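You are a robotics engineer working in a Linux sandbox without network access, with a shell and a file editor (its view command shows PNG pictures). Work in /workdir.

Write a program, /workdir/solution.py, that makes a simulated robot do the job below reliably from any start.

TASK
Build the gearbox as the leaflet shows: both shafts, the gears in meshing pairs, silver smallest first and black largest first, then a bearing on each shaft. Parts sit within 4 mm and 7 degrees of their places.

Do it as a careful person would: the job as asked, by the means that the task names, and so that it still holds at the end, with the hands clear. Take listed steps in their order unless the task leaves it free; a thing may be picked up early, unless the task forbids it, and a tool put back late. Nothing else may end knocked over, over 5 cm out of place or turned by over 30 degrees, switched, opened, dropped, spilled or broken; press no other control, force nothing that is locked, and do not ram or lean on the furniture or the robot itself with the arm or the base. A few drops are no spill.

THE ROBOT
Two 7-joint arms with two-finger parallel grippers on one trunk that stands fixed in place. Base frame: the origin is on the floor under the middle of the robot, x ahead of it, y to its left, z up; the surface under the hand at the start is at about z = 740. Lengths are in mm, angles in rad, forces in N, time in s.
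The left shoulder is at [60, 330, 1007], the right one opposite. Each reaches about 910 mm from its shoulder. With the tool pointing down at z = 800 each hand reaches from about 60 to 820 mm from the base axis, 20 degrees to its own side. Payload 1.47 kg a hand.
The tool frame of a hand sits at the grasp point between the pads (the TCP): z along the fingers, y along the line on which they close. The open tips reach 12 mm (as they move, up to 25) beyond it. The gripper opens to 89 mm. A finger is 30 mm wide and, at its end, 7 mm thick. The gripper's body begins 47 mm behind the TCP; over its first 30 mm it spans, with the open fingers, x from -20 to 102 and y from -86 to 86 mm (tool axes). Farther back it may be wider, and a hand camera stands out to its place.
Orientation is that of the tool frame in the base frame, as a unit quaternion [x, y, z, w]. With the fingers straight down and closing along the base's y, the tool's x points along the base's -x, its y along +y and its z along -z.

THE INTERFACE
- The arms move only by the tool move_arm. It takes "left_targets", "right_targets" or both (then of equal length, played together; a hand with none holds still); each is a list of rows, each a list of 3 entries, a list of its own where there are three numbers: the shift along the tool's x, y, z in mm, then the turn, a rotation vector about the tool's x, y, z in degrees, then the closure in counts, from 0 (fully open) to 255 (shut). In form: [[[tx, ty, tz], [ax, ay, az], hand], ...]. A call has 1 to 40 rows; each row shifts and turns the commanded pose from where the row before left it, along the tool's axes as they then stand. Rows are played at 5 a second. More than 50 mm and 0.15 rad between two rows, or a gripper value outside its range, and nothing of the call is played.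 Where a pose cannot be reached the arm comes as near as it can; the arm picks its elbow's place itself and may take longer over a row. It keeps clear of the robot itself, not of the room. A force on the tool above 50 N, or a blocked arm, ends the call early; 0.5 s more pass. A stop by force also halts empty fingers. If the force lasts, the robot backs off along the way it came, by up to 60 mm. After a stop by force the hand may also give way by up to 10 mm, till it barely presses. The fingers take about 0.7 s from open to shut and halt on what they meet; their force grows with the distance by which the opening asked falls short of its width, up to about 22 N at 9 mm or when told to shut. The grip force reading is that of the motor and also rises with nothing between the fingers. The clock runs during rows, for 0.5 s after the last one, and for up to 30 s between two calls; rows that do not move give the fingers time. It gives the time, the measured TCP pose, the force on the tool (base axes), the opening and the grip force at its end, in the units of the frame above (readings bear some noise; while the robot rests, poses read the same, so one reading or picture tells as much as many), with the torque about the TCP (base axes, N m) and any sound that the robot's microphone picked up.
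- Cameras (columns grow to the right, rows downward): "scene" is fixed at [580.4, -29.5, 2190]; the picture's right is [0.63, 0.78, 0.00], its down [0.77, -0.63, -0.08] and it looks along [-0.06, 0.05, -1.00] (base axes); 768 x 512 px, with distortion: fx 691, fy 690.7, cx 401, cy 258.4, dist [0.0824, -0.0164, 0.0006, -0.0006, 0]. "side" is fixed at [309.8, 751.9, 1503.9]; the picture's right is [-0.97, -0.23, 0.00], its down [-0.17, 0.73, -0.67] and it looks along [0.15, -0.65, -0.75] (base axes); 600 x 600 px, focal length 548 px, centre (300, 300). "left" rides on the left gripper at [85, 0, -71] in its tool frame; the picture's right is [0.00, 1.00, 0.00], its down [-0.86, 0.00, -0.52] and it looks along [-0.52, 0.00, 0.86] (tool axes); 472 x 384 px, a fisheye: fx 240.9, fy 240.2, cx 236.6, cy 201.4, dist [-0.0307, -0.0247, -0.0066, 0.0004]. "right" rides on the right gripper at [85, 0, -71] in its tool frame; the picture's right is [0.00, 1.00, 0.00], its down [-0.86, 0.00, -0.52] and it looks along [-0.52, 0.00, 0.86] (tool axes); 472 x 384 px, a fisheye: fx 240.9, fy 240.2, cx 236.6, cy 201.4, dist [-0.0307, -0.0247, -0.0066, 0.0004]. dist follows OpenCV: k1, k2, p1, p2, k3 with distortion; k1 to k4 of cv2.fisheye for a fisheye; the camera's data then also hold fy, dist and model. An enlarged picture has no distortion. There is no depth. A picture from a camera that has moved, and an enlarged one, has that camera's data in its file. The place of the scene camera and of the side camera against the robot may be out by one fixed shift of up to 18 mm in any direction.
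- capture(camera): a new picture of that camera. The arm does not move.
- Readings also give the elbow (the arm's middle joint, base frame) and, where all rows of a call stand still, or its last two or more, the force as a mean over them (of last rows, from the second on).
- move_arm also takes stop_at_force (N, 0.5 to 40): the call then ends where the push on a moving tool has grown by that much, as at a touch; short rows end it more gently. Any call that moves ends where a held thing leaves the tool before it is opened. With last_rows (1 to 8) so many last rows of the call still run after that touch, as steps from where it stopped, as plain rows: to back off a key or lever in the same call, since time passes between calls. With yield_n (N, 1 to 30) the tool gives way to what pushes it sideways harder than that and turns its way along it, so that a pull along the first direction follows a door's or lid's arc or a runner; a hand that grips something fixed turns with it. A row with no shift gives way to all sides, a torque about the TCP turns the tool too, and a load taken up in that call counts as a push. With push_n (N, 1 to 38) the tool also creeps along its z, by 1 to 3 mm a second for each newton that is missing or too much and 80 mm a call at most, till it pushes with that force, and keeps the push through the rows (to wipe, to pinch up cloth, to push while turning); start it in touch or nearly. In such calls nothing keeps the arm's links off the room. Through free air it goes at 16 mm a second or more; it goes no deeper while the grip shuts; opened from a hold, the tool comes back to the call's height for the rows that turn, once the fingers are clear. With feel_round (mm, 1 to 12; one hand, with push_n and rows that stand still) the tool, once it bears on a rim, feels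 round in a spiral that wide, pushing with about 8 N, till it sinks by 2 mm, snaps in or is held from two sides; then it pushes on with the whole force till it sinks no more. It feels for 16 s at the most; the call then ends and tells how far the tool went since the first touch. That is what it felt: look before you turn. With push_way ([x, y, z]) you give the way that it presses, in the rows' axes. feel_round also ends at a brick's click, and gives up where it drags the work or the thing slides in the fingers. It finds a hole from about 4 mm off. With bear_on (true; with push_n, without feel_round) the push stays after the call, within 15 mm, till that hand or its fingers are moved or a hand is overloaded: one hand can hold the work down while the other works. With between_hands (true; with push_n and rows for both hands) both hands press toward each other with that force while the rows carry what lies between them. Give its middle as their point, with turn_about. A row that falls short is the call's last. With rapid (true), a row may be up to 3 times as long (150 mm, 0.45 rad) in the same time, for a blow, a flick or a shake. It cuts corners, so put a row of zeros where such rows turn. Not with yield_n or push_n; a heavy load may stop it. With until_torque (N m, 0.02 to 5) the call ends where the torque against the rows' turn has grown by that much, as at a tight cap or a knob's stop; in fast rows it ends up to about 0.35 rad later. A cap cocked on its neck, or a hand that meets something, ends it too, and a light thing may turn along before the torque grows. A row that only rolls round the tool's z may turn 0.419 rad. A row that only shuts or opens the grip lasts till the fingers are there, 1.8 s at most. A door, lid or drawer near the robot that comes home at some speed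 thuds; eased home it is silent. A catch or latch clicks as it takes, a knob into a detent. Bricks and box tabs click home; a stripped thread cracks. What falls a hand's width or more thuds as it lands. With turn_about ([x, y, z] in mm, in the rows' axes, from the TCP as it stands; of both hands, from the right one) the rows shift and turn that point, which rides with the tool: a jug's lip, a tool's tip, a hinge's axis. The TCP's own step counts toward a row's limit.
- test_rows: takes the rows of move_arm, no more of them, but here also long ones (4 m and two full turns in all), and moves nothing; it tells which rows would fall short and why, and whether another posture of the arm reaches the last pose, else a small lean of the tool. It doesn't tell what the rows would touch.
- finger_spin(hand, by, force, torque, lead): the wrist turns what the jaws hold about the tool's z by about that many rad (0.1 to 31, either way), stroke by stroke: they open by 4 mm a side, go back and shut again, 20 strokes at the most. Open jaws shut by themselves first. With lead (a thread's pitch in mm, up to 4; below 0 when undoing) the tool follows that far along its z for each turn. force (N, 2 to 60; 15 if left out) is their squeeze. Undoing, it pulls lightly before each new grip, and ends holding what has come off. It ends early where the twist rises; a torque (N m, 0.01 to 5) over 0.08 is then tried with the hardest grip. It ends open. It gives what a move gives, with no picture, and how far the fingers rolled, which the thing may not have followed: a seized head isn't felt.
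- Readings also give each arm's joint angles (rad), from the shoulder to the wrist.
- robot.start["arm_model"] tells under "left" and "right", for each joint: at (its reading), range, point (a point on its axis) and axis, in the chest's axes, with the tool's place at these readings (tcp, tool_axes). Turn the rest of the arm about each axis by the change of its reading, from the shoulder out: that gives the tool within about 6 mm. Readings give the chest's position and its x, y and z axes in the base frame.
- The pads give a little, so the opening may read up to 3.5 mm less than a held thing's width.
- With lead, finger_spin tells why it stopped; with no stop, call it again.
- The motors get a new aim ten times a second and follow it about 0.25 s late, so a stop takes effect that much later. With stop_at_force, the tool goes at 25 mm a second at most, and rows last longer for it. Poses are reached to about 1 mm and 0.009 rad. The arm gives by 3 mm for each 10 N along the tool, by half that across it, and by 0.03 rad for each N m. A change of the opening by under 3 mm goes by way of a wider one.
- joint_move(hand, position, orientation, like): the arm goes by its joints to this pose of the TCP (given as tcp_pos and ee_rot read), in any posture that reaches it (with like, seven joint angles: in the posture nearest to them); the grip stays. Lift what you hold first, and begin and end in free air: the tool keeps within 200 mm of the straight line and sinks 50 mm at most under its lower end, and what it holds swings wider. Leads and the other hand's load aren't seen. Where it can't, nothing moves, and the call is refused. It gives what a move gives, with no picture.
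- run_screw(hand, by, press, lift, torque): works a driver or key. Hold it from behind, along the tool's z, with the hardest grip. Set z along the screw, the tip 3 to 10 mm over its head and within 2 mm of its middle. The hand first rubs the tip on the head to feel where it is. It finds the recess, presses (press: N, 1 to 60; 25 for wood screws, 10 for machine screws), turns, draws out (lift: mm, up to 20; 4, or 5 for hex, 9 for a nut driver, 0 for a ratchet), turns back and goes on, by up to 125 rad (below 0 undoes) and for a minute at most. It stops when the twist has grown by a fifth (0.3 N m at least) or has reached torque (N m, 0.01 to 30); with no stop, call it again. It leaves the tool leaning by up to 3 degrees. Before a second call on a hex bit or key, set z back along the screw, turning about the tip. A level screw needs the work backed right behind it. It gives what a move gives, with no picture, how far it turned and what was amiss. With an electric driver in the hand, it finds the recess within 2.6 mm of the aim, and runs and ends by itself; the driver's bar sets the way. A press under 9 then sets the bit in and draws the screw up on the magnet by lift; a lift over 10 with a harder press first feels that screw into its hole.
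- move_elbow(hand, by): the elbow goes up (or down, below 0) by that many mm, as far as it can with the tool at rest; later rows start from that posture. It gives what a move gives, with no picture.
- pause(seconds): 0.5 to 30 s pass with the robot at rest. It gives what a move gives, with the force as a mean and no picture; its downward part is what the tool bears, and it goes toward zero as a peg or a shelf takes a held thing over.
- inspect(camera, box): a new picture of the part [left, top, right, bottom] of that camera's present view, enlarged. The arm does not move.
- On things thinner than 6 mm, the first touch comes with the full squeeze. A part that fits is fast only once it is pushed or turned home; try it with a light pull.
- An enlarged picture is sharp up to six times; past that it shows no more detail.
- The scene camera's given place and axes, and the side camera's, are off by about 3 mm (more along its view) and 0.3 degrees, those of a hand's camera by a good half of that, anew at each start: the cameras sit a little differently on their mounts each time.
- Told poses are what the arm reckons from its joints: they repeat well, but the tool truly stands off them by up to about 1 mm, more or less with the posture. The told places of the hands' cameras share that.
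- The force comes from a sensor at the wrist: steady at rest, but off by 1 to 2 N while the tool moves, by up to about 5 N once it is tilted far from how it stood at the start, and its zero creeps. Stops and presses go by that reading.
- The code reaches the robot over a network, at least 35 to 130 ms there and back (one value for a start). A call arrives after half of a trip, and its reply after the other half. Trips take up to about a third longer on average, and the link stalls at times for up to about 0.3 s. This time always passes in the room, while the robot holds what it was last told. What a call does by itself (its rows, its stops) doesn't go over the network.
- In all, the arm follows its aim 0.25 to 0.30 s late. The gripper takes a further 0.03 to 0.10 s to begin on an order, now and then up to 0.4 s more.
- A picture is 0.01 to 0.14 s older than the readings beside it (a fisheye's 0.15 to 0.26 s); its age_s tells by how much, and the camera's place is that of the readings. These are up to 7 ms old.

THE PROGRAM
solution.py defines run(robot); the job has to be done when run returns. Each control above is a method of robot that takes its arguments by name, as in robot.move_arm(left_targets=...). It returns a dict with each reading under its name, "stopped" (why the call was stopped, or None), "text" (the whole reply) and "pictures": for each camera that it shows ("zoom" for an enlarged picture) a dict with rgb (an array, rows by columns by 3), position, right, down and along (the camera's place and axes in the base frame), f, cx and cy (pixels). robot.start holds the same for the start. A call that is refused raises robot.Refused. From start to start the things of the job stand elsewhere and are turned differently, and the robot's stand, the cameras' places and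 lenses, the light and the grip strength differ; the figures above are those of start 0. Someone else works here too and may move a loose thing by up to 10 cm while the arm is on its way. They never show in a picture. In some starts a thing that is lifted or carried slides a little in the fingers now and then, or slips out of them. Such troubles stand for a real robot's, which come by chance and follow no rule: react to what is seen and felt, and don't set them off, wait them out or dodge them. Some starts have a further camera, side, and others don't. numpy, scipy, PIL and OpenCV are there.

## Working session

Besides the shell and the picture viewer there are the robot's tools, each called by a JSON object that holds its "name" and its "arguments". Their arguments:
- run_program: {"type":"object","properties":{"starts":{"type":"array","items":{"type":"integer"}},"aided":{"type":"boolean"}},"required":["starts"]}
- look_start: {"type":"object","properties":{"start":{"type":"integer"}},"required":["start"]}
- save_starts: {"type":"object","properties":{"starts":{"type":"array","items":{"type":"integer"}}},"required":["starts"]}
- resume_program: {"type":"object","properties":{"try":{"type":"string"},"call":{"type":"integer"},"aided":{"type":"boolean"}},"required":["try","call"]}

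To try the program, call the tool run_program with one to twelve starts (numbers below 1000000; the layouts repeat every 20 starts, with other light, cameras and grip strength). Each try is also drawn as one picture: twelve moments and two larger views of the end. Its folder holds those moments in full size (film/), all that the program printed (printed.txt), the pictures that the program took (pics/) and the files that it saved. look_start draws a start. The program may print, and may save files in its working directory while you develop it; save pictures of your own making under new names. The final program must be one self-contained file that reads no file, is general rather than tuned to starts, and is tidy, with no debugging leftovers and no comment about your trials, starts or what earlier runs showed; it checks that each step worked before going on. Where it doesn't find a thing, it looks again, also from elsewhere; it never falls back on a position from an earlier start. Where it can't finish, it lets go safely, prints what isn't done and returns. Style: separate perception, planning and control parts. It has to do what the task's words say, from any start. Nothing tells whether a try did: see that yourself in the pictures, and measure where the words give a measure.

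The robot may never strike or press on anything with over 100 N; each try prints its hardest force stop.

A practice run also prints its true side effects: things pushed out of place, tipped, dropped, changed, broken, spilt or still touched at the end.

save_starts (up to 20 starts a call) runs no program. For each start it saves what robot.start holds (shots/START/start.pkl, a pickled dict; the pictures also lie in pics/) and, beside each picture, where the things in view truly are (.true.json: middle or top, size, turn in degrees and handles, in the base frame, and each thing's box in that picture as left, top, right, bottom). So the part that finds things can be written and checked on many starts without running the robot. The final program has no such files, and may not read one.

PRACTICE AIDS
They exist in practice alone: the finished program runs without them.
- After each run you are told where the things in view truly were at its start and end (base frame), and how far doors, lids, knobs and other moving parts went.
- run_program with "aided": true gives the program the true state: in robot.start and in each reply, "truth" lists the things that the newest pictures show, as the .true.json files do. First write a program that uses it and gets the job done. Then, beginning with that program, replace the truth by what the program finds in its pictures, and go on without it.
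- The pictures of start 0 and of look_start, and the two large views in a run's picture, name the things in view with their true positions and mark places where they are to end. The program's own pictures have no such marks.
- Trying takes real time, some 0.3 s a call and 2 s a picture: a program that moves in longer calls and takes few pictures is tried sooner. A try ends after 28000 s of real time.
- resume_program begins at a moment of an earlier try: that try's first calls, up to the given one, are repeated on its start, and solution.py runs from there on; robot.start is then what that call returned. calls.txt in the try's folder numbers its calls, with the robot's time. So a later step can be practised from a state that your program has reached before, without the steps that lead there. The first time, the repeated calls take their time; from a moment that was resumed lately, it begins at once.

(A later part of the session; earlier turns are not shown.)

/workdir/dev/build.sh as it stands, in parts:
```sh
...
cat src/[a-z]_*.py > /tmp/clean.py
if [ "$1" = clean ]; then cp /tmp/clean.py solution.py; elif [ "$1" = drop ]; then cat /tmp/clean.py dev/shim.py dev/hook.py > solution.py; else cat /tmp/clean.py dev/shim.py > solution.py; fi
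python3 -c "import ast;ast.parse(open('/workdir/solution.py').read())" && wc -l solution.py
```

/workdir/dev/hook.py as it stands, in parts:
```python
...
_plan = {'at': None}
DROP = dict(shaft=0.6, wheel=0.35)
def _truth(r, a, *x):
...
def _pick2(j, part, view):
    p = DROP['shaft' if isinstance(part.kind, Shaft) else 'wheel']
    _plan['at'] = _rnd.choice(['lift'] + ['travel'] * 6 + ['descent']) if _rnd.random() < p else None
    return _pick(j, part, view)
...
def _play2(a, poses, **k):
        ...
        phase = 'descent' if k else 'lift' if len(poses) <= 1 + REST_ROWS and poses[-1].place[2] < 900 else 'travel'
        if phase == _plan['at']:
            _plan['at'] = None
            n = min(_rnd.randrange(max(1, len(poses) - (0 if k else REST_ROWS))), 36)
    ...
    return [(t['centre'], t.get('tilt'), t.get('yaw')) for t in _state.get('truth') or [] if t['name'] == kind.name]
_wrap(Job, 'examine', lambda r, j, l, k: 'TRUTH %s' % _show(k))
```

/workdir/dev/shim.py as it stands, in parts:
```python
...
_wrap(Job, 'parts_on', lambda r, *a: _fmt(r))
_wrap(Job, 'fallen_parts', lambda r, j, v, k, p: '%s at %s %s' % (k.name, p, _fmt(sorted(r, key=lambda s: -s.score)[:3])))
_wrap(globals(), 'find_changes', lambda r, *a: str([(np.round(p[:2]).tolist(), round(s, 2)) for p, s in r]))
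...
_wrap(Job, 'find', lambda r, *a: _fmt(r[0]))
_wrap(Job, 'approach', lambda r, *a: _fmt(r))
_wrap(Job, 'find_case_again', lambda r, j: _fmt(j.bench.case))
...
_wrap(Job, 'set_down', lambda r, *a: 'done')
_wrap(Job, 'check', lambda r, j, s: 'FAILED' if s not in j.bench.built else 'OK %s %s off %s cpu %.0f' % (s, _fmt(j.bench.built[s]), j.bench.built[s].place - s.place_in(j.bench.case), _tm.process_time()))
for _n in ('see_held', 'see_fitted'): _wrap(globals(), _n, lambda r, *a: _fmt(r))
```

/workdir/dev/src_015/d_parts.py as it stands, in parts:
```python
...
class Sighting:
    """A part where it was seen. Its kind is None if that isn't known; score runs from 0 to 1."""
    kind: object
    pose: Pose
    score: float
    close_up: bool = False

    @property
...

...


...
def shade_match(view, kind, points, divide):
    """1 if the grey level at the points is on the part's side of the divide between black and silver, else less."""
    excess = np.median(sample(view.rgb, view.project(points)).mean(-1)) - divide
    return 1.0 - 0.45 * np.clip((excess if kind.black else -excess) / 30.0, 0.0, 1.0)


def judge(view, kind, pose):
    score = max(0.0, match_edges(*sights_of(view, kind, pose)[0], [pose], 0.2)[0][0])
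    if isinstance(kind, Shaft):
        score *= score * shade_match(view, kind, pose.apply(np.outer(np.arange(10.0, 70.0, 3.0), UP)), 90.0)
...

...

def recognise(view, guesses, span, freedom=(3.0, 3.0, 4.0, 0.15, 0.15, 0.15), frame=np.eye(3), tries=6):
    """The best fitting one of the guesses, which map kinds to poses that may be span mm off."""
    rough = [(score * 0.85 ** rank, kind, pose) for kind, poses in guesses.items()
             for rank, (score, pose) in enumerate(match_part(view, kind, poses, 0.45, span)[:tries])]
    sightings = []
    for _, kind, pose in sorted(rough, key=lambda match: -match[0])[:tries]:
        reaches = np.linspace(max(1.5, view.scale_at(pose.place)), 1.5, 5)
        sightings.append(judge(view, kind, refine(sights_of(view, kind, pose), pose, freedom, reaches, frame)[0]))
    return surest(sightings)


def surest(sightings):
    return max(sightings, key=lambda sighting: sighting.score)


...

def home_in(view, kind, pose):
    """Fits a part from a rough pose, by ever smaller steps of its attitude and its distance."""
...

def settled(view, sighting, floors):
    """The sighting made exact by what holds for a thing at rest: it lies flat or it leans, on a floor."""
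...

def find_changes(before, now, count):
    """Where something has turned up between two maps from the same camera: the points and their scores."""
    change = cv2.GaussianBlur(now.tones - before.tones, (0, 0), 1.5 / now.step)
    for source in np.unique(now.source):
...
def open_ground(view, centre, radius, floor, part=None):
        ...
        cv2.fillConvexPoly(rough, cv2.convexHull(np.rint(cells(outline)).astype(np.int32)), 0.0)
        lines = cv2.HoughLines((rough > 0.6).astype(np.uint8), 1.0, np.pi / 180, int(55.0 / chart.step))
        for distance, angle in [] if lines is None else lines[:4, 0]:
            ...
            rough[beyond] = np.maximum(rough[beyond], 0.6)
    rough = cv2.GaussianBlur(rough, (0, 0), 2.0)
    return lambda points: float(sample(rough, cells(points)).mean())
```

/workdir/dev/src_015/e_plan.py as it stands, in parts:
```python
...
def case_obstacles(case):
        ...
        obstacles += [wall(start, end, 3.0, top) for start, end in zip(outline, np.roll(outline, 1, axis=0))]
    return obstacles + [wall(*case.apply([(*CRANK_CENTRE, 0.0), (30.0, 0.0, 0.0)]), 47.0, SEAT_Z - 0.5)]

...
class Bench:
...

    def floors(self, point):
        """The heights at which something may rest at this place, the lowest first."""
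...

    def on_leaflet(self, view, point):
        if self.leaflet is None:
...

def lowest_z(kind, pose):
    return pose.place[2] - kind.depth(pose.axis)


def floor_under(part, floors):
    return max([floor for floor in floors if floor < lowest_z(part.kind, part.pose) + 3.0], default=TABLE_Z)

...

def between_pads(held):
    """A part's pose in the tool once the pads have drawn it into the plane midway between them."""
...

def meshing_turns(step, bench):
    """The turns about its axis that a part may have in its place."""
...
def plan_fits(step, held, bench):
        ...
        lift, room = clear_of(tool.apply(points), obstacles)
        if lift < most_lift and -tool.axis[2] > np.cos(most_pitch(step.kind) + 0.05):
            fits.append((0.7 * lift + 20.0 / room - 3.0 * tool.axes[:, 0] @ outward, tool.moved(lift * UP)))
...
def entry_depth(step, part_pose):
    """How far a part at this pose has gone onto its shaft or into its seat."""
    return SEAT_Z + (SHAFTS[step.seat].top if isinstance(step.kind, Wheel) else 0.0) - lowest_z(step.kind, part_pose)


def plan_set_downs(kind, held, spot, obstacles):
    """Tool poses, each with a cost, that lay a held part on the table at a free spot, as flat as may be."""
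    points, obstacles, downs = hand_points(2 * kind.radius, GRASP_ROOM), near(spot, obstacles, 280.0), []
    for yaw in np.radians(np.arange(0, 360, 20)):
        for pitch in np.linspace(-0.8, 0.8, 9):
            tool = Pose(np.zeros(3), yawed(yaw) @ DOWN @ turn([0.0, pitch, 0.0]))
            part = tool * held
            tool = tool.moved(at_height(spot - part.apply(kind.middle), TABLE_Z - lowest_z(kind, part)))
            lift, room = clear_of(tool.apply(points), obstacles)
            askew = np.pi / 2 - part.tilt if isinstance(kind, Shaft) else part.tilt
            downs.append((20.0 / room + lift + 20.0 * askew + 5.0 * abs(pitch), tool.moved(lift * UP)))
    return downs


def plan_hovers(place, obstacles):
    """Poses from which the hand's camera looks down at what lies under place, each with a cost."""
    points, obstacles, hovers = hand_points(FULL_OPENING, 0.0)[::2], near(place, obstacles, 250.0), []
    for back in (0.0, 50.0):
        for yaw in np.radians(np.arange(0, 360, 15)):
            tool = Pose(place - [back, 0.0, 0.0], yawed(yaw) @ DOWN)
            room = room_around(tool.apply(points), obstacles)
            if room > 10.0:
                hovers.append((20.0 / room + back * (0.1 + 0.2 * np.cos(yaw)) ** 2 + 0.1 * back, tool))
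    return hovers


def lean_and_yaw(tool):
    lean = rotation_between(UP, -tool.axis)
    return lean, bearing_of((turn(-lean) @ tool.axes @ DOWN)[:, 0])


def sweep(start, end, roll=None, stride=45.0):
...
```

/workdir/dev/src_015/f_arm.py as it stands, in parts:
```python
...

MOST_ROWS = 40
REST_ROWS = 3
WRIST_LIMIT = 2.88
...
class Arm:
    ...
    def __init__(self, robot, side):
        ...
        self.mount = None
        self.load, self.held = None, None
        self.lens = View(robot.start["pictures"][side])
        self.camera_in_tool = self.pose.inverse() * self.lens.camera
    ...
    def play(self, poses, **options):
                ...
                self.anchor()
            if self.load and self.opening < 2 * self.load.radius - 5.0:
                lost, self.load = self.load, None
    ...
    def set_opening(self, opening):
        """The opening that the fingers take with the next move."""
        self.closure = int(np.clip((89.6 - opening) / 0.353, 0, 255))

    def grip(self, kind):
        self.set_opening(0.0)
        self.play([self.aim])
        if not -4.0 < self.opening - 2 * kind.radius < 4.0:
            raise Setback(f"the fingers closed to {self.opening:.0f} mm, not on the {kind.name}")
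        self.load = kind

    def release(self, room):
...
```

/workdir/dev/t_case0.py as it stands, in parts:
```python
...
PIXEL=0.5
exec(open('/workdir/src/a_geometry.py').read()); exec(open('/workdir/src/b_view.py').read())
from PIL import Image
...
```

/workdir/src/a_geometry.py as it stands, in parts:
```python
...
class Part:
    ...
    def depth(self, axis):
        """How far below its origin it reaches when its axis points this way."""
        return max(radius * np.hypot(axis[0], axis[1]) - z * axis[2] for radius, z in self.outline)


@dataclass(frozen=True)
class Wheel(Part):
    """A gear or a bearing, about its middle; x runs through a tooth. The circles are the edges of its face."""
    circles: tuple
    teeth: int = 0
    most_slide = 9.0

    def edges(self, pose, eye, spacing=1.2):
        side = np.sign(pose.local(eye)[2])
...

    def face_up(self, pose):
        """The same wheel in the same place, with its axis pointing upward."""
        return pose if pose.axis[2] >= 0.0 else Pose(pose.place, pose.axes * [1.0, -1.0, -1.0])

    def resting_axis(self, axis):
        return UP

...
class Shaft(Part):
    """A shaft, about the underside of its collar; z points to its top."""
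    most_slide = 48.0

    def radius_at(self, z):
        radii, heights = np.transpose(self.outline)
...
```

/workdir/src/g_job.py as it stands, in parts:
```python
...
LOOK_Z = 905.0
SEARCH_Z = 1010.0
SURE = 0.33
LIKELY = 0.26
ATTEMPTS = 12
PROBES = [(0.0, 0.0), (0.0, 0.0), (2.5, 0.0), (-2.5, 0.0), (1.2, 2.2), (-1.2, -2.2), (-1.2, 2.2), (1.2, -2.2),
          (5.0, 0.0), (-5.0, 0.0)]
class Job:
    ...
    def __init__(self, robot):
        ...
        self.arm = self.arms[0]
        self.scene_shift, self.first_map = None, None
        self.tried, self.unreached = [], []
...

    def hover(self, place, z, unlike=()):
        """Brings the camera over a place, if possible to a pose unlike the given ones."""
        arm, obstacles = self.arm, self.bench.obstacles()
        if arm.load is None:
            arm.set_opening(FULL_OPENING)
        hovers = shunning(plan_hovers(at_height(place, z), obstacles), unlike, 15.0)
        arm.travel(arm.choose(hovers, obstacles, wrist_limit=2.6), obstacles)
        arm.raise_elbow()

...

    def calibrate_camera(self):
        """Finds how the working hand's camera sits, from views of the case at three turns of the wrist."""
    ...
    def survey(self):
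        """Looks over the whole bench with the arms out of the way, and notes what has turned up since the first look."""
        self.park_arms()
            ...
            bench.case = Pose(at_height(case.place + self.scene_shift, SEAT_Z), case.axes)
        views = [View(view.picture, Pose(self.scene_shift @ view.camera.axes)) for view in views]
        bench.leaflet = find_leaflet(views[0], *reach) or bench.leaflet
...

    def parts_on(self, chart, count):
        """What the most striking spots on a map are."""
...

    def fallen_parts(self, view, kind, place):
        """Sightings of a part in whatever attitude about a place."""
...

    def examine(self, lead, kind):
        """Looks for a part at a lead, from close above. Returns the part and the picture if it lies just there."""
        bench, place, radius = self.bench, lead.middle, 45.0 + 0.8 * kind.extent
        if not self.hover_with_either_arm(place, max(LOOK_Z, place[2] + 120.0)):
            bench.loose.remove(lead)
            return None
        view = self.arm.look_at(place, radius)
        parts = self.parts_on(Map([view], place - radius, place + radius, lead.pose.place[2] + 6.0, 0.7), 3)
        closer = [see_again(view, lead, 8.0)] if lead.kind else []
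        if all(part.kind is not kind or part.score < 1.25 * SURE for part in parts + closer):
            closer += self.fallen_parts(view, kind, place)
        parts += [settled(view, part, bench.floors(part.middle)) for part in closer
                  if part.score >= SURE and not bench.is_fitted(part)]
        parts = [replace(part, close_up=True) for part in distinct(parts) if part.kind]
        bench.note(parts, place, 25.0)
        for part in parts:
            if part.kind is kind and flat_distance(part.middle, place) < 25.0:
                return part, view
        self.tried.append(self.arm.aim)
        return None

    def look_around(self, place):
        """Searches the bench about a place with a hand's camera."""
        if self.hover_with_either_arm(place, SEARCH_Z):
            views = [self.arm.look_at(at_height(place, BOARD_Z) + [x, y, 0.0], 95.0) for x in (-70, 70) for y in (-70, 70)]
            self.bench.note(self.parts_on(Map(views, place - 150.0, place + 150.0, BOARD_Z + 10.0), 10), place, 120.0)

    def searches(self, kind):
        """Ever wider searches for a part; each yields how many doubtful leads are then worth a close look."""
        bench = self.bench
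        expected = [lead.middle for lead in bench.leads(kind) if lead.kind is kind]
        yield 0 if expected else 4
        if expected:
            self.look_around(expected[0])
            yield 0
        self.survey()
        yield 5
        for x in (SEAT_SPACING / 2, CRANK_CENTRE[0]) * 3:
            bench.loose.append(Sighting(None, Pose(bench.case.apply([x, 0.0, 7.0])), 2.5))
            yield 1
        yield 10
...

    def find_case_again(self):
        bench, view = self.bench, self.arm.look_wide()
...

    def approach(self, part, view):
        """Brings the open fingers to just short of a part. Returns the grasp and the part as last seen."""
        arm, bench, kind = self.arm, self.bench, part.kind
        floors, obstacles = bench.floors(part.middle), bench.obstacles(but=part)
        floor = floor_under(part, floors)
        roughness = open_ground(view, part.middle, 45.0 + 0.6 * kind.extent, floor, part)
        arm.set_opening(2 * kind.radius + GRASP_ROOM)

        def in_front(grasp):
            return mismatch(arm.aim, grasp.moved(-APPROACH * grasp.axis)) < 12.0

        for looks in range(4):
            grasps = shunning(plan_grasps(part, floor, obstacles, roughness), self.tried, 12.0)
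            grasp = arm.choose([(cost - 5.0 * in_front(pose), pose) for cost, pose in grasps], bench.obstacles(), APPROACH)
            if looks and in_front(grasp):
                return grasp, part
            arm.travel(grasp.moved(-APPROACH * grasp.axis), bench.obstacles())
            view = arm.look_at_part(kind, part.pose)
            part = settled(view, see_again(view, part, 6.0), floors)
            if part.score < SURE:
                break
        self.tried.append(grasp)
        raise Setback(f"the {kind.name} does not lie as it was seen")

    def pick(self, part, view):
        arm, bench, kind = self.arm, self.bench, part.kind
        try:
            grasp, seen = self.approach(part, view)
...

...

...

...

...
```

View /tmp/m.png

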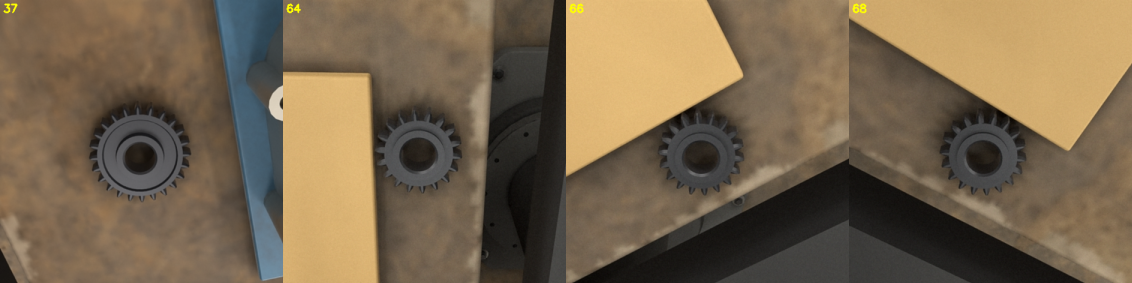

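```bash
cd /workdir; python3 - <<'E'
exec(open('dev/ed.py').read())
# ---- geometry
sub('a_geometry.py','''        return max(radius * np.hypot(axis[0], axis[1]) - z * axis[2] for radius, z in self.outline)

''','''        return max(radius * np.hypot(axis[0], axis[1]) - z * axis[2] for radius, z in self.outline)

    def lowest_z(self, pose):
        return pose.place[2] - self.depth(pose.axis)

''')
sub('a_geometry.py','''    def face_up(self, pose):
        """The same wheel in the same place, with its axis pointing upward."""
        return pose if pose.axis[2] >= 0.0 else Pose(pose.place, pose.axes * [1.0, -1.0, -1.0])
''','''    def shows_to(self, pose, eye):
        return abs(unit(eye - pose.place) @ pose.axis) > 0.27

    def face_up(self, pose):
        return pose if pose.axis[2] >= 0.0 else Pose(pose.place, pose.axes * [1.0, -1.0, -1.0])

    def slants(self):
        """Angles between its axis and a line of sight, each with how far its edges move as it is rolled by 1 rad."""
        slants = np.arccos(np.arange(1.0, 0.36, -1.6 / self.radius))
        return zip(slants, self.radius * (1.0 - np.cos(slants)) + 3.0 * np.sin(slants))
''')
sub('a_geometry.py','''    most_slide = 9.0
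''','''    most_slide = 9.0
    witnesses = 2
''')
sub('a_geometry.py','''    most_slide = 48.0
''','''    most_slide = 48.0
    witnesses = 3
''')
sub('a_geometry.py','''    def resting_axis(self, axis):
        """The nearer one''','''    def shows_to(self, pose, eye):
        return True

    def face_up(self, pose):
        return pose

    def slants(self):
        slants = np.radians([10, 17, 24, 31, 38, 46, 54, 63, 75, 90, 105, 117, 126, 134])
        return zip(slants, 0.7 * self.extent * np.sin(slants))

    def resting_axis(self, axis):
        """The nearer one''')
# ---- perception
sub('d_parts.py','''    """A part where it was seen. Its kind is None if that isn't known; score runs from 0 to 1."""
    kind: object
    pose: Pose
    score: float
    close_up: bool = False
''','''    """A part where it was seen. Its kind is None if that isn't known; a fallen part may lie in any attitude."""
    kind: object
    pose: Pose
    score: float
    close_up: bool = False
    fallen: bool = False
''')
sub('d_parts.py','''def judge(view, kind, pose):
    score = max(0.0, match_edges(*sights_of(view, kind, pose)[0], [pose], 0.2)[0][0])
''','''def edge_score(view, kind, pose, span=0.0):
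    return max(0.0, match_edges(*sights_of(view, kind, pose)[0], [pose], 0.2, span)[0][0])


def judge(view, kind, pose):
    score = edge_score(view, kind, pose)
''')
sub('d_parts.py','''def recognise(view, guesses, span, freedom=(3.0, 3.0, 4.0, 0.15, 0.15, 0.15), frame=np.eye(3), tries=6):
    """The best fitting one of the guesses, which map kinds to poses that may be span mm off."""
    rough = [(score * 0.85 ** rank, kind, pose) for kind, poses in guesses.items()
             for rank, (score, pose) in enumerate(match_part(view, kind, poses, 0.45, span)[:tries])]
    sightings = []
    for _, kind, pose in sorted(rough, key=lambda match: -match[0])[:tries]:
        reaches = np.linspace(max(1.5, view.scale_at(pose.place)), 1.5, 5)
        sightings.append(judge(view, kind, refine(sights_of(view, kind, pose), pose, freedom, reaches, frame)[0]))
    return surest(sightings)


def surest(sightings):
    return max(sightings, key=lambda sighting: sighting.score)
''','''def polish(view, kind, pose, freedom, frame):
    reaches = np.linspace(max(1.5, view.scale_at(pose.place)), 1.5, 5)
    return refine(sights_of(view, kind, pose), pose, freedom, reaches, frame)[0]


def recognise(view, guesses, span, freedom=(3.0, 3.0, 4.0, 0.15, 0.15, 0.15), frame=np.eye(3), tries=6):
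    """The best fitting one of the guesses, which map kinds to poses that may be span mm off."""
    rough = [(score * 0.85 ** rank, kind, pose) for kind, poses in guesses.items()
             for rank, (score, pose) in enumerate(match_part(view, kind, poses, 0.45, span)[:tries])]
    return surest([judge(view, kind, polish(view, kind, pose, freedom, frame))
                   for _, kind, pose in sorted(rough, key=lambda match: -match[0])[:tries]])


def surest(sightings):
    """The best sighting. A face looks much the same leaning either way from the camera, so the flatter wins a tie."""
    return max(sightings, key=lambda sighting: sighting.score * (1.0 - 0.12 * sighting.pose.tilt))
''')
block('d_parts.py','def home_in(','def settled(','''class Scanner:
    """Matches edge samples at every spot of a picture at once.

    The picture about a point is redrawn as by a stereographic lens, in which a thing looks alike everywhere.
    """
    SCALE = 1.7

    def __init__(self, view, point, radius, margin):
        eye = view.camera.place
        self.camera = Pose(eye, turn(rotation_between(UP, unit(point - eye))))
        self.distance, self.size = np.linalg.norm(point - eye), cv2.getOptimalDFTSize(int(2 * (radius + margin) * self.SCALE))
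        x, y = np.meshgrid(*[(np.arange(self.size) - self.size // 2) / (2 * self.SCALE * self.distance)] * 2)
        self.rays = unit(np.stack([2 * x, 2 * y, 1.0 - x * x - y * y], -1))
        self.near_middle = 2 * self.distance * np.hypot(x, y) < radius
        pixels = view.project(self.camera.apply(self.rays))
        tones = sample(cv2.GaussianBlur(view.tones, (0, 0), 0.3 * view.scale_at(point) / self.SCALE), pixels)
        field = edge_field(tones, 0.9) * view.inside(pixels)
        self.spectrum = cv2.dft(np.dstack([field.real, field.imag]))

    def correlate(self, places, directions):
        """The match at every spot, for edge samples given as complex numbers."""
        kernel = np.zeros((self.size, self.size), np.complex64)
        np.add.at(kernel, (np.rint(places.imag).astype(int), np.rint(places.real).astype(int)), -directions ** 2 / len(places))
        product = cv2.mulSpectrums(self.spectrum, cv2.dft(np.dstack([kernel.real, kernel.imag])), 0, conjB=True)
        return cv2.idft(product, flags=cv2.DFT_SCALE)[..., 0]

    def best_poses(self, kind, slant, rolls, distances):
        """The three best spots for a part seen at this slant, each with its best roll and distance."""
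        axes = turn([0.0, np.pi - slant, 0.0])
        pose = Pose(self.distance * UP - axes @ kind.middle, axes)
        edges = kind.edges(self.camera * pose, self.camera.place, 1.5)
        ends = [pose.apply(edges[:, :3] + step * edges[:, 3:]) for step in (0.0, 0.05)]
        start, end = (points[:, :2] @ [1.0, 1.0j] / points[:, 2] * self.SCALE * self.distance for points in ends)
        trials = [(roll, distance) for roll in rolls for distance in distances]
        best, which = np.zeros(self.near_middle.shape, np.float32), np.zeros(self.near_middle.shape, int)
        for index, (roll, distance) in enumerate(trials):
            score = self.correlate(start * np.exp(1j * roll) * self.distance / distance, np.exp(1j * (roll + np.angle(end - start))))
            which[score > best] = index
            np.maximum(best, score, out=best)
        peaks = zip(*np.nonzero((best == maximum_filter(best, 15)) & (best > 0.0) & self.near_middle))
        for cell in sorted(peaks, key=lambda cell: -best[cell])[:3]:
            roll, distance = trials[which[cell]]
            attitude = turn(rotation_between(UP, self.rays[cell])) @ yawed(roll) @ axes
            yield self.camera * Pose(distance * self.rays[cell] - attitude @ kind.middle, attitude)


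def hunt(view, kind, point, radius, heights):
    """Guesses for a part in any attitude, its middle about a point and between two heights; the best come first."""
    scanner, guesses = Scanner(view, point, radius, kind.extent), []
    far, near = (np.linalg.norm(view.slide(point, z) - view.camera.place) for z in heights)
    distances = np.geomspace(near, far, 1 + int(17.0 * np.log(far / near)))
    for slant, sweep_width in kind.slants():
        rolls = np.linspace(0.0, 2 * np.pi, 1 + int(4.0 * sweep_width), endpoint=False)
        for pose in scanner.best_poses(kind, slant, rolls, distances):
            pose = polish(view, kind, pose, [2.0, 2.0, 8.0, 0.1, 0.1, 0.1], scanner.camera.axes)
            guesses.append(Sighting(kind, pose, edge_score(view, kind, pose), close_up=True, fallen=True))
    return sorted(guesses, key=lambda guess: -guess.score)


def triangulate(views, source, guess):
    """A guess from the source view, fitted to all views. Its score is the least that enough of them give it."""
    kind, pose = guess.kind, guess.pose
    views = [view for view in views if view.inside(view.project(guess.middle)) and kind.shows_to(pose, view.camera.place)]
    if len(views) < kind.witnesses:
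        return replace(guess, score=0.0)
    poses = [pose.moved(way * unit(guess.middle - source.camera.place)) for way in np.arange(-24.0, 24.1, 2.0)]
    matches = [match_edges(view, kind.edges(pose, view.camera.place, 2.5), poses, 0.6, 1.0) for view in views]
    pose = poses[np.sum([[score for score, _ in match] for match in matches], axis=0).argmax()]
    for reaches in ((5, 4, 3), (3, 2, 1.5, 1.5)):
        sights = [(view, kind.edges(pose, view.camera.place)) for view in views]
        pose = refine(sights, pose, [2.0, 2.0, 2.0, 0.08, 0.08, 0.08], reaches)[0]
    scores = sorted(edge_score(view, kind, pose, 0.4) for view in views)
    return replace(guess, pose=kind.face_up(pose), score=scores[-kind.witnesses])


''')
block('d_parts.py','''        lines = cv2.HoughLines(''','''    rough = cv2.GaussianBlur(rough''','''        edges = (rough > 0.6).astype(np.uint8)
        for _ in range(5):
            lines = cv2.HoughLines(edges, 1.0, np.pi / 180, int(55.0 / chart.step))
            if lines is None:
                break
            distance, normal = lines[0, 0, 0], heading(lines[0, 0, 1])[:2]
            beyond = (cells(chart.points) @ normal - distance) * np.sign(distance - cells(part.middle) @ normal)
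            rough[beyond > 0.0] = np.maximum(rough[beyond > 0.0], 0.6)
            edges[np.abs(beyond) < 5.0] = 0
''')
sub('d_parts.py','''    excess = np.median(sample(view.rgb, view.project(points)).mean(-1)) - divide''','''    excess = np.median(sample(view.rgb, view.project(points)).mean(-1)) - divide''')
sub('d_parts.py','''def find_changes(before, now, count):
    """Where something has turned up between two maps from the same camera: the points and their scores."""
    change = cv2.GaussianBlur(now.tones - before.tones, (0, 0), 1.5 / now.step)''','''def find_changes(before, now, count):
    """Where something has turned up on a map since it had the tones before: the points and their scores."""
    change = cv2.GaussianBlur(now.tones - before, (0, 0), 1.5 / now.step)''')
# ---- planning
sub('e_plan.py','''def lowest_z(kind, pose):
    return pose.place[2] - kind.depth(pose.axis)


''','')
sub('e_plan.py','lowest_z(part.kind, part.pose)','part.kind.lowest_z(part.pose)')
sub('e_plan.py','lowest_z(step.kind, part_pose)','step.kind.lowest_z(part_pose)')
sub('e_plan.py','''    return obstacles + [wall(*case.apply([(*CRANK_CENTRE, 0.0), (30.0, 0.0, 0.0)]), 47.0, SEAT_Z - 0.5)]''',
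'''    spine = case.apply([(*CRANK_CENTRE, 0.0), (36.0, 0.0, 0.0)])
    return obstacles + [wall(*spine, 47.0, SEAT_Z - 0.5), wall(*spine, 62.0, BOARD_Z)]''')
block('e_plan.py','''            for room, hand in hands:
''','def between_pads','''            for room, hand in hands:
                hand = hand @ axes.T
                free = relief.room(places[:, :, None] + hand[hand[:, 2] + places[..., 2].min() < relief.highest + TIP_GAP])
                totals = costs + 0.8 * (GRASP_ROOM - room) + 20.0 / (free + 1e-9)
                options = [(total.min(), place[total.argmin()]) for total, place in zip(totals, places) if total.min() < 1e3]
                if options:
                    total, place = min(((total + doubt * roughness(place + pads @ axes.T), place) for total, place in options),
                                       key=lambda option: option[0])
                    if relief.room(hand[::3] + place - APPROACH * axes[:, 2]) > 4.0:
                        grasps.append((total, Grasp(place, axes, width, room)))
                if free.min() > 4.0:
                    break
    return grasps


def way_out(part, bench):
    """The direction in which to lift a part: a wheel that leans away from the gears may reach under them."""
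    uphill, outward = -part.pose.axis * [1.0, 1.0, 0.0], part.middle - bench.hollows()[0]
    if isinstance(part.kind, Shaft) or not bench.in_case(part.middle) or part.pose.tilt < 0.3 or uphill @ outward < 0.0:
        return UP
    slope = min(part.pose.tilt + 0.26, np.pi / 2)
    return np.cos(slope) * unit(uphill) + np.sin(slope) * UP


''')
sub('e_plan.py','''    def floors(self, point):''','''    def hollows(self):
        """The middles of the case's gear pocket and of its crank chamber."""
        return self.case.apply([(x, 0.0, 15.0) for x in (SEAT_SPACING / 2, CRANK_CENTRE[0])])

    def floors(self, point):''')
sub('e_plan.py','''    def on_leaflet(self''','''    def could_lie(self, part):
        """Whether a loose part can be there: on or above a floor, and not in a fitted part's place."""
        return part.kind.lowest_z(part.pose) > TABLE_Z - 3.0 and not self.is_fitted(part) and (
            part.middle[2] > SEAT_Z or not self.in_case(part.middle, -15.0))

    def on_leaflet(self''')
block('e_plan.py','def between_pads','def meshing_turns','''def is_pinched(held):
    return abs(held.axis[1]) > 0.7


def between_pads(held):
    """A part's pose in the tool once the pads have drawn it midway between them and square to them."""
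    axis = held.axis * ([0.0, 1.0, 0.0] if is_pinched(held) else [1.0, 0.0, 1.0])
    return Pose(held.place * [1.0, 0.0, 1.0], turn(rotation_between(held.axis, unit(axis))) @ held.axes)


''')
sub('e_plan.py','''        if lift < most_lift and -tool.axis[2]''','''        if room and lift < most_lift and -tool.axis[2]''')
block('e_plan.py','def plan_set_downs','def lean_and_yaw','''def plan_set_downs(kind, held, spot, obstacles):
    """Tool poses, each with a cost, that lay a held part on the table at a free spot, as flat as may be."""
    width, hinge = (FACE_WIDTH, np.eye(3)[0]) if is_pinched(held) else (2 * kind.radius, np.eye(3)[1])
    points, relief, downs = hand_points(width, GRASP_ROOM), Relief(spot, obstacles), []
    for yaw in np.radians(np.arange(0, 360, 20)):
        for lean in np.linspace(-0.8, 0.8, 9):
            tool = Pose(np.zeros(3), yawed(yaw) @ DOWN @ turn(lean * hinge))
            part = tool * held
            tool = tool.moved(at_height(spot - part.apply(kind.middle), TABLE_Z - kind.lowest_z(part)))
            lift, room = relief.clear(tool, points)
            askew = np.pi / 2 - part.tilt if isinstance(kind, Shaft) else part.tilt
            downs.append((20.0 / (room + 0.1) + lift + 20.0 * askew + 5.0 * abs(lean), tool.moved(lift * UP)))
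    return downs


def plan_hovers(place, obstacles, aside):
    """Poses, each with a cost, from which the hand's camera looks down at what lies under place.

    aside: how much farther out the camera is to stand, for a more slanting view.
    """
    points, hovers = hand_points(FULL_OPENING, 0.0)[::2], []
    for back in (0.0, 50.0):
        for yaw in np.radians(np.arange(0, 360, 15)):
            tool = Pose(place - [back, 0.0, 0.0] - aside * heading(yaw), yawed(yaw) @ DOWN)
            room = room_around(tool.apply(points), obstacles)
            if room > 10.0:
                hovers.append((20.0 / room + back * (0.1 + 0.2 * np.cos(yaw)) ** 2 + 0.1 * back, tool))
    return hovers


''')
# ---- arm
sub('f_arm.py','''        self.load, self.held = None, None
''','''        self.load, self.held, self.load_width = None, None, 0.0
''')
sub('f_arm.py','self.opening < 2 * self.load.radius - 5.0','self.opening < self.load_width - 5.0')
sub('f_arm.py','''    def grip(self, kind):
        self.set_opening(0.0)
        self.play([self.aim])
        if not -4.0 < self.opening - 2 * kind.radius < 4.0:
            raise Setback(f"the fingers closed to {self.opening:.0f} mm, not on the {kind.name}")
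        self.load = kind
''','''    def grip(self, kind, width):
        self.set_opening(0.0)
        self.play([self.aim])
        if not -4.0 < self.opening - width < 4.5:
            raise Setback(f"the fingers closed to {self.opening:.0f} mm, not on the {kind.name}")
        self.load, self.load_width = kind, width
''')
E
grep -n "lowest_z\|\.rgb" src/*.py
```

```text
src/a_geometry.py:174:    def lowest_z(self, pose):
src/b_view.py:15:        self.rgb = np.ascontiguousarray(picture["rgb"], np.uint8)
src/b_view.py:16:        self.size = np.array(self.rgb.shape[1::-1])
src/b_view.py:23:        return np.log(self.rgb + np.float32(25.0))
src/b_view.py:27:        return cv2.GaussianBlur((self.rgb / np.float32(255.0)) ** 2.2, (0, 0), 0.7)
src/d_parts.py:58:    excess = np.median(sample(view.rgb, view.project(points)).mean(-1)) - divide
src/e_plan.py:161:        return part.kind.lowest_z(part.pose) > TABLE_Z - 3.0 and not self.is_fitted(part) and (
src/e_plan.py:198:    return max([floor for floor in floors if floor < part.kind.lowest_z(part.pose) + 3.0], default=TABLE_Z)
src/e_plan.py:336:    return SEAT_Z + (SHAFTS[step.seat].top if isinstance(step.kind, Wheel) else 0.0) - step.kind.lowest_z(part_pose)
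src/e_plan.py:347:            tool = tool.moved(at_height(spot - part.apply(kind.middle), TABLE_Z - kind.lowest_z(part)))
```

```bash
cd /workdir; python3 - <<'E'
exec(open('dev/ed.py').read())
sub('e_plan.py','if free.min() > 4.0:','if free.max(1).min() > 4.0:')
sub('e_plan.py','''        """Whether a loose part can be there: on or above a floor, and not in a fitted part's place."""
        return part.kind.lowest_z(part.pose) > TABLE_Z - 3.0 and not self.is_fitted(part) and (
            part.middle[2] > SEAT_Z or not self.in_case(part.middle, -15.0))
''','''        """Whether a loose part can be there: not under a floor, and not where another part is."""
        floor = SEAT_Z if self.in_case(part.middle, -15.0) and isinstance(part.kind, Wheel) else TABLE_Z
        others = [other for other in self.loose if other.kind not in (None, part.kind)]
        return part.kind.lowest_z(part.pose) > floor - 3.0 and not self.is_fitted(part) and not any(map(part.coincides, others))
''')
G='g_job.py'
sub(G,'''LIKELY = 0.26
''','''LIKELY = 0.26
CONFIRMED = 0.41
''')
sub(G,'self.scene_shift, self.first_map = None, None','self.scene_shift, self.first_tones = None, None')
block(G,'    def hover(self','    def calibrate_camera','''    def hover(self, place, z, unlike=(), aside=0.0):
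        """Brings the camera over a place, if possible to a pose unlike the given ones."""
        arm, obstacles = self.arm, self.bench.obstacles()
        if arm.load is None:
            arm.set_opening(FULL_OPENING)
        hovers = shunning(plan_hovers(at_height(place, z), obstacles, aside), unlike, 15.0)
        arm.travel(arm.choose(hovers, obstacles, wrist_limit=2.6), obstacles)
        arm.raise_elbow()

    def hover_with_either_arm(self, place, z, aside=0.0):
        """Returns whether an arm got there."""
        def cost(arm):
            failures = sum(failed is arm and flat_distance(where, place) < 40.0 for failed, where in self.unreached)
            return 2000.0 * failures - arm.sign * place[1] + 160.0 * arm.parked

        for arm in sorted((arm for arm in self.arms if arm.strain(Pose(place, DOWN)) < 20.0), key=cost):
            self.take_arm(arm)
            try:
                self.hover(place, z, self.tried, aside)
                return True
            except OutOfReach:
                self.unreached.append((arm, place))
        return False

''')
sub(G,'''        """Looks over the whole bench with the arms out of the way, and notes what has turned up since the first look."""''',
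'''        """Looks over the whole bench with the arms out of the way. Returns where it has changed since the first look."""''')
block(G,'''        views = [View(view.picture, Pose(self.scene_shift''','    def parts_on','''        for view in views:
            view.camera = view.camera.moved(self.scene_shift)
        bench.leaflet = find_leaflet(views[0], *reach) or bench.leaflet
        chart = Map(views, *AREA, BOARD_Z + 10.0)
        if self.first_tones is None:
            self.first_tones = chart.tones
        changes = [Sighting(None, Pose(point), 1.0 + score) for point, score in find_changes(self.first_tones, chart, 8)
                   if not bench.on_leaflet(views[0], point)]
        bench.loose = self.parts_on(chart, 30) + changes
        return changes

''')
block(G,'    def fallen_parts','    def find_case_again','''    def examine(self, lead, kind):
        """Looks for a part at a lead, from close above. Returns the part and the picture if it lies just there."""
        bench, place, radius = self.bench, lead.middle, 45.0 + 0.8 * kind.extent
        if not self.hover_with_either_arm(place, max(LOOK_Z, place[2] + 120.0)):
            bench.loose.remove(lead)
            return None
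        view = self.arm.look_at(place, radius)
        parts = self.parts_on(Map([view], place - radius, place + radius, lead.pose.place[2] + 6.0, 0.7), 3)
        again = see_again(view, lead, 8.0) if lead.kind else None
        if again and again.score >= SURE and not bench.is_fitted(again):
            parts.append(settled(view, again, bench.floors(again.middle)))
        parts = [replace(part, close_up=True) for part in distinct(parts) if part.kind]
        bench.note(parts, place, 25.0)
        for part in parts:
            if part.kind is kind and flat_distance(part.middle, place) < 25.0:
                awkward = bench.in_case(part.middle) or part.pose.tilt > 0.6
                return awkward and self.search_closely(kind, part.middle) or (part, view)
        self.tried.append(self.arm.aim)
        return None

    def examine_leads(self, kind, doubtful):
        """Yields what comes of a look at each sighting of the part, and at so many doubtful leads."""
        for looks in range(doubtful + 4):
            for lead in [lead for lead in self.bench.leads(kind) if lead.kind is kind or looks < doubtful][:1]:
                yield self.examine(lead, kind)

    def search_closely(self, kind, place):
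        """Looks at a place from four sides for a part in any attitude. Returns the part and a picture, if it is there."""
        bench, z, views, poses = self.bench, max(LOOK_Z + 10.0, place[2] + 110.0), [], []
        if not self.hover_with_either_arm(place, z, SLANTING):
            return None
        while len(views) < 4:
            if views:
                self.hover(place, z, poses, SLANTING)
            views.append(self.arm.look_at(place, SEARCH_RADIUS + 0.7 * kind.extent))
            poses.append(self.arm.aim)
        heights = bench.floors(place)[0] + 5.0, max(place[2], RIM_Z if bench.in_case(place, 50.0) else BOARD_Z) + 45.0
        parts = []
        for view in views:
            guesses = [guess for guess in hunt(view, kind, place, SEARCH_RADIUS, heights) if not bench.is_fitted(guess)]
            parts += [triangulate(views, view, guess) for guess in guesses[:14]]
        part = max(filter(bench.could_lie, parts), key=lambda part: part.score, default=None)
        if part is None or part.score < CONFIRMED:
            self.tried.append(poses[0])
            return None
        bench.note([part], part.middle, 25.0)
        return part, max(views, key=lambda view: edge_score(view, kind, part.pose))

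    def look_around(self, place):
        """Searches the bench about a place with a hand's camera."""
        if self.hover_with_either_arm(place, SEARCH_Z):
            views = [self.arm.look_at(at_height(place, BOARD_Z) + [x, y, 0.0], 95.0) for x in (-70, 70) for y in (-70, 70)]
            self.bench.note(self.parts_on(Map(views, place - 150.0, place + 150.0, BOARD_Z + 10.0), 10), place, 120.0)

    def searches(self, kind):
        """Ever wider searches for a part. Yields what comes of each close look."""
        bench = self.bench
        expected = [lead.middle for lead in bench.leads(kind) if lead.kind is kind][:1]
        yield from self.examine_leads(kind, 0 if expected else 4)
        for place in expected:
            self.look_around(place)
            yield from self.examine_leads(kind, 0)
            hollows = sorted(bench.hollows(), key=lambda hollow: flat_distance(hollow, place))
            for spot in [place] * (not bench.in_case(place)) + hollows * bool(bench.in_case(place, 40.0)):
                yield self.search_closely(kind, spot)
        changes = self.survey()
        yield from self.examine_leads(kind, 5)
        for change in changes:
            if not any(part.kind and part.coincides(change) for part in bench.loose):
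                yield self.search_closely(kind, change.middle)
        for hollow in bench.hollows():
            yield self.search_closely(kind, hollow)
        yield from self.examine_leads(kind, 10)
        places = [np.array([x, y, BOARD_Z]) for x in (330.0, 580.0) for y in np.arange(-500.0, 501.0, 250.0)]
        for place in sorted(places, key=lambda place: flat_distance(place, (expected + [bench.case.place])[0])):
            self.look_around(place)
            yield from self.examine_leads(kind, 1)

    def find(self, kind):
        """The part as seen from close above, and the picture of it."""
        for found in self.searches(kind):
            if found:
                return found
        raise Failure(f"the {kind.name} is not to be found")

''')
sub(G,'''SEARCH_Z = 1010.0
''','''SEARCH_Z = 1010.0
SEARCH_RADIUS = 62.0
SLANTING = 45.0
''')
block(G,'    def approach','    def measure_held','''    def approach(self, part, view):
        """Brings the open fingers to just short of a part. Returns the grasp and the part as last seen."""
        arm, bench, kind = self.arm, self.bench, part.kind
        floors, obstacles = bench.floors(part.middle), bench.obstacles(but=part)
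        floor = floor_under(part, floors)
        roughness = open_ground(view, part.middle, 45.0 + 0.6 * kind.extent, floor, part)

        def in_front(grasp):
            return mismatch(arm.aim, grasp.moved(-APPROACH * grasp.axis)) < 12.0

        for looks in range(4):
            grasps = plan_grasps(part, floor, obstacles, None if bench.in_case(part.middle) else roughness)
            if not grasps:
                raise Setback(f"the fingers have no room at the {kind.name}")
            grasps = [(cost - 5.0 * in_front(pose), pose) for cost, pose in shunning(grasps, self.tried, 12.0)]
            grasp = arm.choose(grasps, bench.obstacles(), APPROACH)
            arm.set_opening(grasp.width + grasp.room)
            if looks and in_front(grasp):
                return grasp, part
            arm.travel(grasp.moved(-APPROACH * grasp.axis), bench.obstacles())
            if part.fallen:
                return grasp, part
            view = arm.look_at_part(kind, part.pose)
            part = settled(view, see_again(view, part, 6.0), floors)
            if part.score < SURE:
                break
        self.tried.append(grasp)
        raise Setback(f"the {kind.name} does not lie as it was seen")

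    def pick(self, part, view):
        arm, bench, kind = self.arm, self.bench, part.kind
        try:
            grasp, seen = self.approach(part, view)
        except OutOfReach:
            self.unreached.append((arm, part.middle))
            raise
        self.tried += [grasp, grasp * Pose(np.zeros(3), yawed(np.pi))]
        legs = [(grasp.moved(-back * grasp.axis), stride) for back, stride in ((APPROACH - 8.0, 4.0), (16.0, 5.0), (0.0, 3.0))]
        if arm.feel_to(*legs, force=5.0) > 3.0:
            raise Setback(f"the fingers met something on the way to the {kind.name}")
        if arm.reading["stopped"]:
            arm.move_to(arm.aim.moved(-1.5 * grasp.axis))
        arm.grip(kind, grasp.width)
        del self.tried[-2:]
        arm.held = between_pads(arm.pose.inverse() * seen.pose)
        bench.note([], part.middle, 10.0)
        if isinstance(kind, Shaft) and abs(seen.pose.place[2] - HOLDER_Z) < 1.0:
            bench.holders.append(seen.pose.place)
        if seen.fallen:
            arm.feel_to((arm.aim.moved(12.0 * way_out(seen, bench)), 3.0), force=10.0)
        arm.move_to(arm.aim.moved(30.0 * UP))

''')
sub('e_plan.py','''    doubt = 10.0 if wheel and leaning else 60.0 if wheel or leaning else 0.0
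''','''    doubt = 0.0 if roughness is None else 10.0 if wheel and leaning else 60.0 if wheel or leaning else 0.0
''')
sub('e_plan.py','''                    total, place = min(((total + doubt * roughness(place + pads @ axes.T), place) for total, place in options),
                                       key=lambda option: option[0])
''','''                    if doubt:
                        options = [(total + doubt * roughness(place + pads @ axes.T), place) for total, place in options]
                    total, place = min(options, key=lambda option: option[0])
''')
sub(G,'''        arm, obstacles = self.arm, self.bench.obstacles()
        goal = arm.choose(plan_fits(step, arm.held, self.bench), obstacles)
''','''        arm, obstacles = self.arm, self.bench.obstacles()
        fits = plan_fits(step, arm.held, self.bench)
        if not fits:
            raise Setback(f"the {step.kind.name} has to be laid down and gripped anew")
        goal = arm.choose(fits, obstacles)
''')
sub(G,'''        if depth - left < 5.0:
            return False
        if isinstance(kind, Shaft) and left > 3.0:
            return depth - arm.feel_to((goal, 2.0), force=15.0) > 10.0
''','''        if isinstance(kind, Shaft) and 3.0 < left < depth - 5.0:
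            left = arm.feel_to((goal, 2.0), force=15.0)
        if depth - left < 12.0:
            return False
''')
block(G,'    def free_hand','    # ---- The steps','''    def free_hand(self):
        arm = self.arm
        if arm.load:
            self.set_down()
        elif arm.closure == SHUT:
            arm.release(TIGHT_ROOM)
        if arm.aim.place[2] < LOOK_Z - 5.0:
            back = arm.aim.moved(-min(25.0, LOOK_Z - arm.aim.place[2]) * arm.aim.axis)
            arm.move(sweep(arm.aim, back) + sweep(back, Pose(at_height(back.place, LOOK_Z), back.axes)))

''')
sub('f_arm.py','0, 255))','0, SHUT))')
sub('f_arm.py','''MOST_ROWS = 40
''','''SHUT = 255
MOST_ROWS = 40
''')
sub('f_arm.py','''        self.set_opening(0.0)
''','''        self.closure = SHUT
''')
s=open('dev/shim.py').read()
s=s.replace("""_wrap(Job, 'fallen_parts', lambda r, j, v, k, p: '%s at %s %s' % (k.name, p, _fmt(sorted(r, key=lambda s: -s.score)[:3])))""",
"""_tri = []
_wrap(globals(), 'triangulate', lambda r, *a: _tri.append(r))
def _closely(r, j, k, p):
    top = distinct(_tri)[:3]; del _tri[:]
    return '%s at %s -> %s  of %s' % (k.name, p, _fmt(r and r[0]), _fmt(top))
_wrap(Job, 'search_closely', _closely)""")
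s=s.replace("_wrap(Job, 'approach', lambda r, *a: _fmt(r))","_wrap(Job, 'approach', lambda r, *a: _fmt(r) + ' w %.0f+%.0f' % (r[0].width, r[0].room))")
s=s.replace("_tm.process_time()))","_tm.process_time()) + ' mem %d' % (__import__('resource').getrusage(0).ru_maxrss // 1024))")
open('dev/shim.py','w').write(s)
E
python3 /tmp/t5.py; python3 dev/cover.py 6 0
```

```text
smallest silver gear 546 1.8s
   16.8 [400.   300.   767.03] tilt 0 held [ 0.    0.   20.03] [ 0.  0. -1.]
   16.8 [400.   300.   767.03] tilt 0 held [ 0.    0.   20.03] [ 0.  0. -1.]
   16.8 [400.   300.   767.03] tilt 0 held [ 0.    0.   20.03] [ 0.  0. -1.]
  fits 18 [('8.7', array([450.,   0., 819.]), 0), ('8.8', array([450.,   0., 819.]), 0)] 0.0s
  fits 16 [('8.7', array([450.,   0., 819.]), 0), ('8.7', array([450.,   0., 819.]), 0)] 0.0s
  downs 162 [('0.8', array([430.  , 230.  , 767.03]), 0), ('0.8', array([430.  , 230.  , 767.03]), 0)] 0.0s
largest black gear 602 3.6s
   19.1 [400.   293.19 767.24] tilt 17 held [ 2.    0.   16.57] [ 0.  0. -1.]
   19.1 [400.   297.01 768.42] tilt 17 held [ 2.    0.   16.57] [-0.  0. -1.]
   20.9 [400.   294.91 768.45] tilt 17 held [ 0.    0.   17.21] [-0.  0. -1.]
  fits 15 [('8.0', array([452.62,  37.91, 809.  ]), 0), ('8.0', array([453.08,  37.92, 809.  ]), 0)] 0.0s
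  fits 15 [('8.0', array([452.85,  37.9 , 809.  ]), 0), ('8.0', array([452.39,  37.95, 809.  ]), 0)] 0.0s
  downs 162 [('0.8', array([432.  , 230.  , 763.57]), 0), ('0.8', array([431.88, 230.68, 763.57]), 0)] 0.0s
main shaft 468 0.1s
   16.8 [400.   300.   828.28] tilt 0 held [ 0.    0.   57.28] [ 0.  0. -1.]
   16.8 [400.   300.   828.28] tilt 0 held [ 0.    0.   57.28] [ 0.  0. -1.]
   16.8 [400.   300.   828.28] tilt 0 held [ 0.    0.   57.28] [ 0.  0. -1.]
  fits 36 [('-2.2', array([450.  ,   0.  , 833.58]), 0), ('-2.2', array([450.  ,   0.  , 833.58]), 0)] 0.0s
  fits 36 [('-2.2', array([450.  ,   0.  , 833.58]), 0), ('-2.2', array([450.  ,   0.  , 833.58]), 0)] 0.0s
  downs 162 [('20.2', array([442.79, 240.74, 797.29]), 46), ('20.2', array([417.21, 219.26, 797.29]), 46)] 0.0s
lay shaft 112 1.9s
   52.7 [447.89 300.   769.92] tilt 46 held [19.22  0.   48.18] [-0.73 -0.   -0.68]
   59.1 [447.89 300.   769.92] tilt 46 held [19.22  0.   48.18] [-0.73 -0.   -0.68]
   59.3 [441.34 300.   771.81] tilt 33 held [-22.75   0.    40.83] [ 0.86  0.   -0.51]
  fits 21 [('-0.4', array([454.39,  61.96, 823.22]), 47), ('-0.3', array([450.54,  61.9 , 823.22]), 47)] 0.0s
  fits 21 [('-0.4', array([454.39,  61.96, 823.22]), 47), ('-0.3', array([450.54,  61.9 , 823.22]), 47)] 0.0s
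  downs 162 [('5.8', array([448.98, 230.  , 770.1 ]), 46), ('5.8', array([447.84, 236.49, 770.1 ]), 46)] 0.0s
ball bearing 268 1.7s
   61.8 [398.36 300.   779.16] tilt 4 held [ 0.   -0.   23.22] [ 0. -1. -0.]
   61.8 [398.36 300.   779.16] tilt 4 held [ 0.    0.   23.22] [ 0.  1. -0.]
   63.3 [414.   300.   769.59] tilt 46 held [ 0.    0.   19.51] [-0.64 -0.   -0.76]
  fits 0 [] 0.0s
  fits 0 [] 0.0s
  downs 162 [('23.2', array([430.  , 216.89, 774.94]), 34), ('23.2', array([430.  , 243.11, 774.94]), 34)] 0.0s
smallest silver gear on the main seat 6 of 9  failing tilts [0, 0, 28]
largest black gear on the lay seat 6 of 6  failing tilts []
small silver gear on the main seat 5 of 8  failing tilts [34, 35, 53]
large black gear on the lay seat 4 of 4  failing tilts []
large silver gear on the main seat 5 of 5  failing tilts []
small black gear on the lay seat 4 of 4  failing tilts []
largest silver gear on the main seat 5 of 7  failing tilts [20, 72]
smallest black gear on the lay seat 4 of 4  failing tilts []
ball bearing on the main seat 0 of 7  failing tilts [0, 49, 59, 70, 89, 89, 89]
ball bearing on the lay seat 1 of 6  failing tilts [0, 0, 3, 55, 62]
all 0.6666666666666666
pinch 9 tight 12 direct 18 of 40
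```

```bash
cd /workdir; python3 - <<'E'
s=open('dev/hook.py').read()
s=s.replace("""DROP = dict(shaft=0.6, wheel=0.35)""","""DROP = dict(shaft=0.6, wheel=0.3, most=4, ways=['lift'] + ['travel'] * 3 + ['aside'] * 5)""")
s=s.replace("""    _plan['at'] = _rnd.choice(['lift'] + ['travel'] * 6 + ['descent']) if _rnd.random() < p else None""",
"""    again = _plan.get('last') is part.kind
    _plan['at'] = _rnd.choice(DROP['ways']) if _rnd.random() < p and DROP['most'] > 0 and not again else None
    if _plan['at'] == 'aside' and part.kind is BEARING: _plan['at'] = 'travel'
    if _plan['at']: DROP['most'] -= 1; _plan['last'] = part.kind""")
s=s.replace("""        if phase == _plan['at']:
""","""        if phase == 'descent' and _plan['at'] == 'aside' and a.aim.place[2] > 880:
            poses = sweep(a.aim, a.aim.moved(_rnd.uniform(6, 28) * heading(_rnd.uniform(0, 6.28))))
            _play(a, poses + poses[-1:]); poses = poses[-1:]; phase = 'aside'
        if phase == _plan['at']:
""")
s=s.replace("""_wrap(Job, 'examine', lambda r, j, l, k: 'TRUTH %s' % _show(k))""","""_wrap(Job, 'examine', lambda r, j, l, k: 'TRUTH %s' % _show(k))
_wrap(Job, 'search_closely', lambda r, j, k, p: 'TRUTH %s' % _show(k))""")
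open('dev/hook.py','w').write(s)
E
dev/build.sh drop; cp -r src dev/src_016
```

```text
2037 solution.py
```

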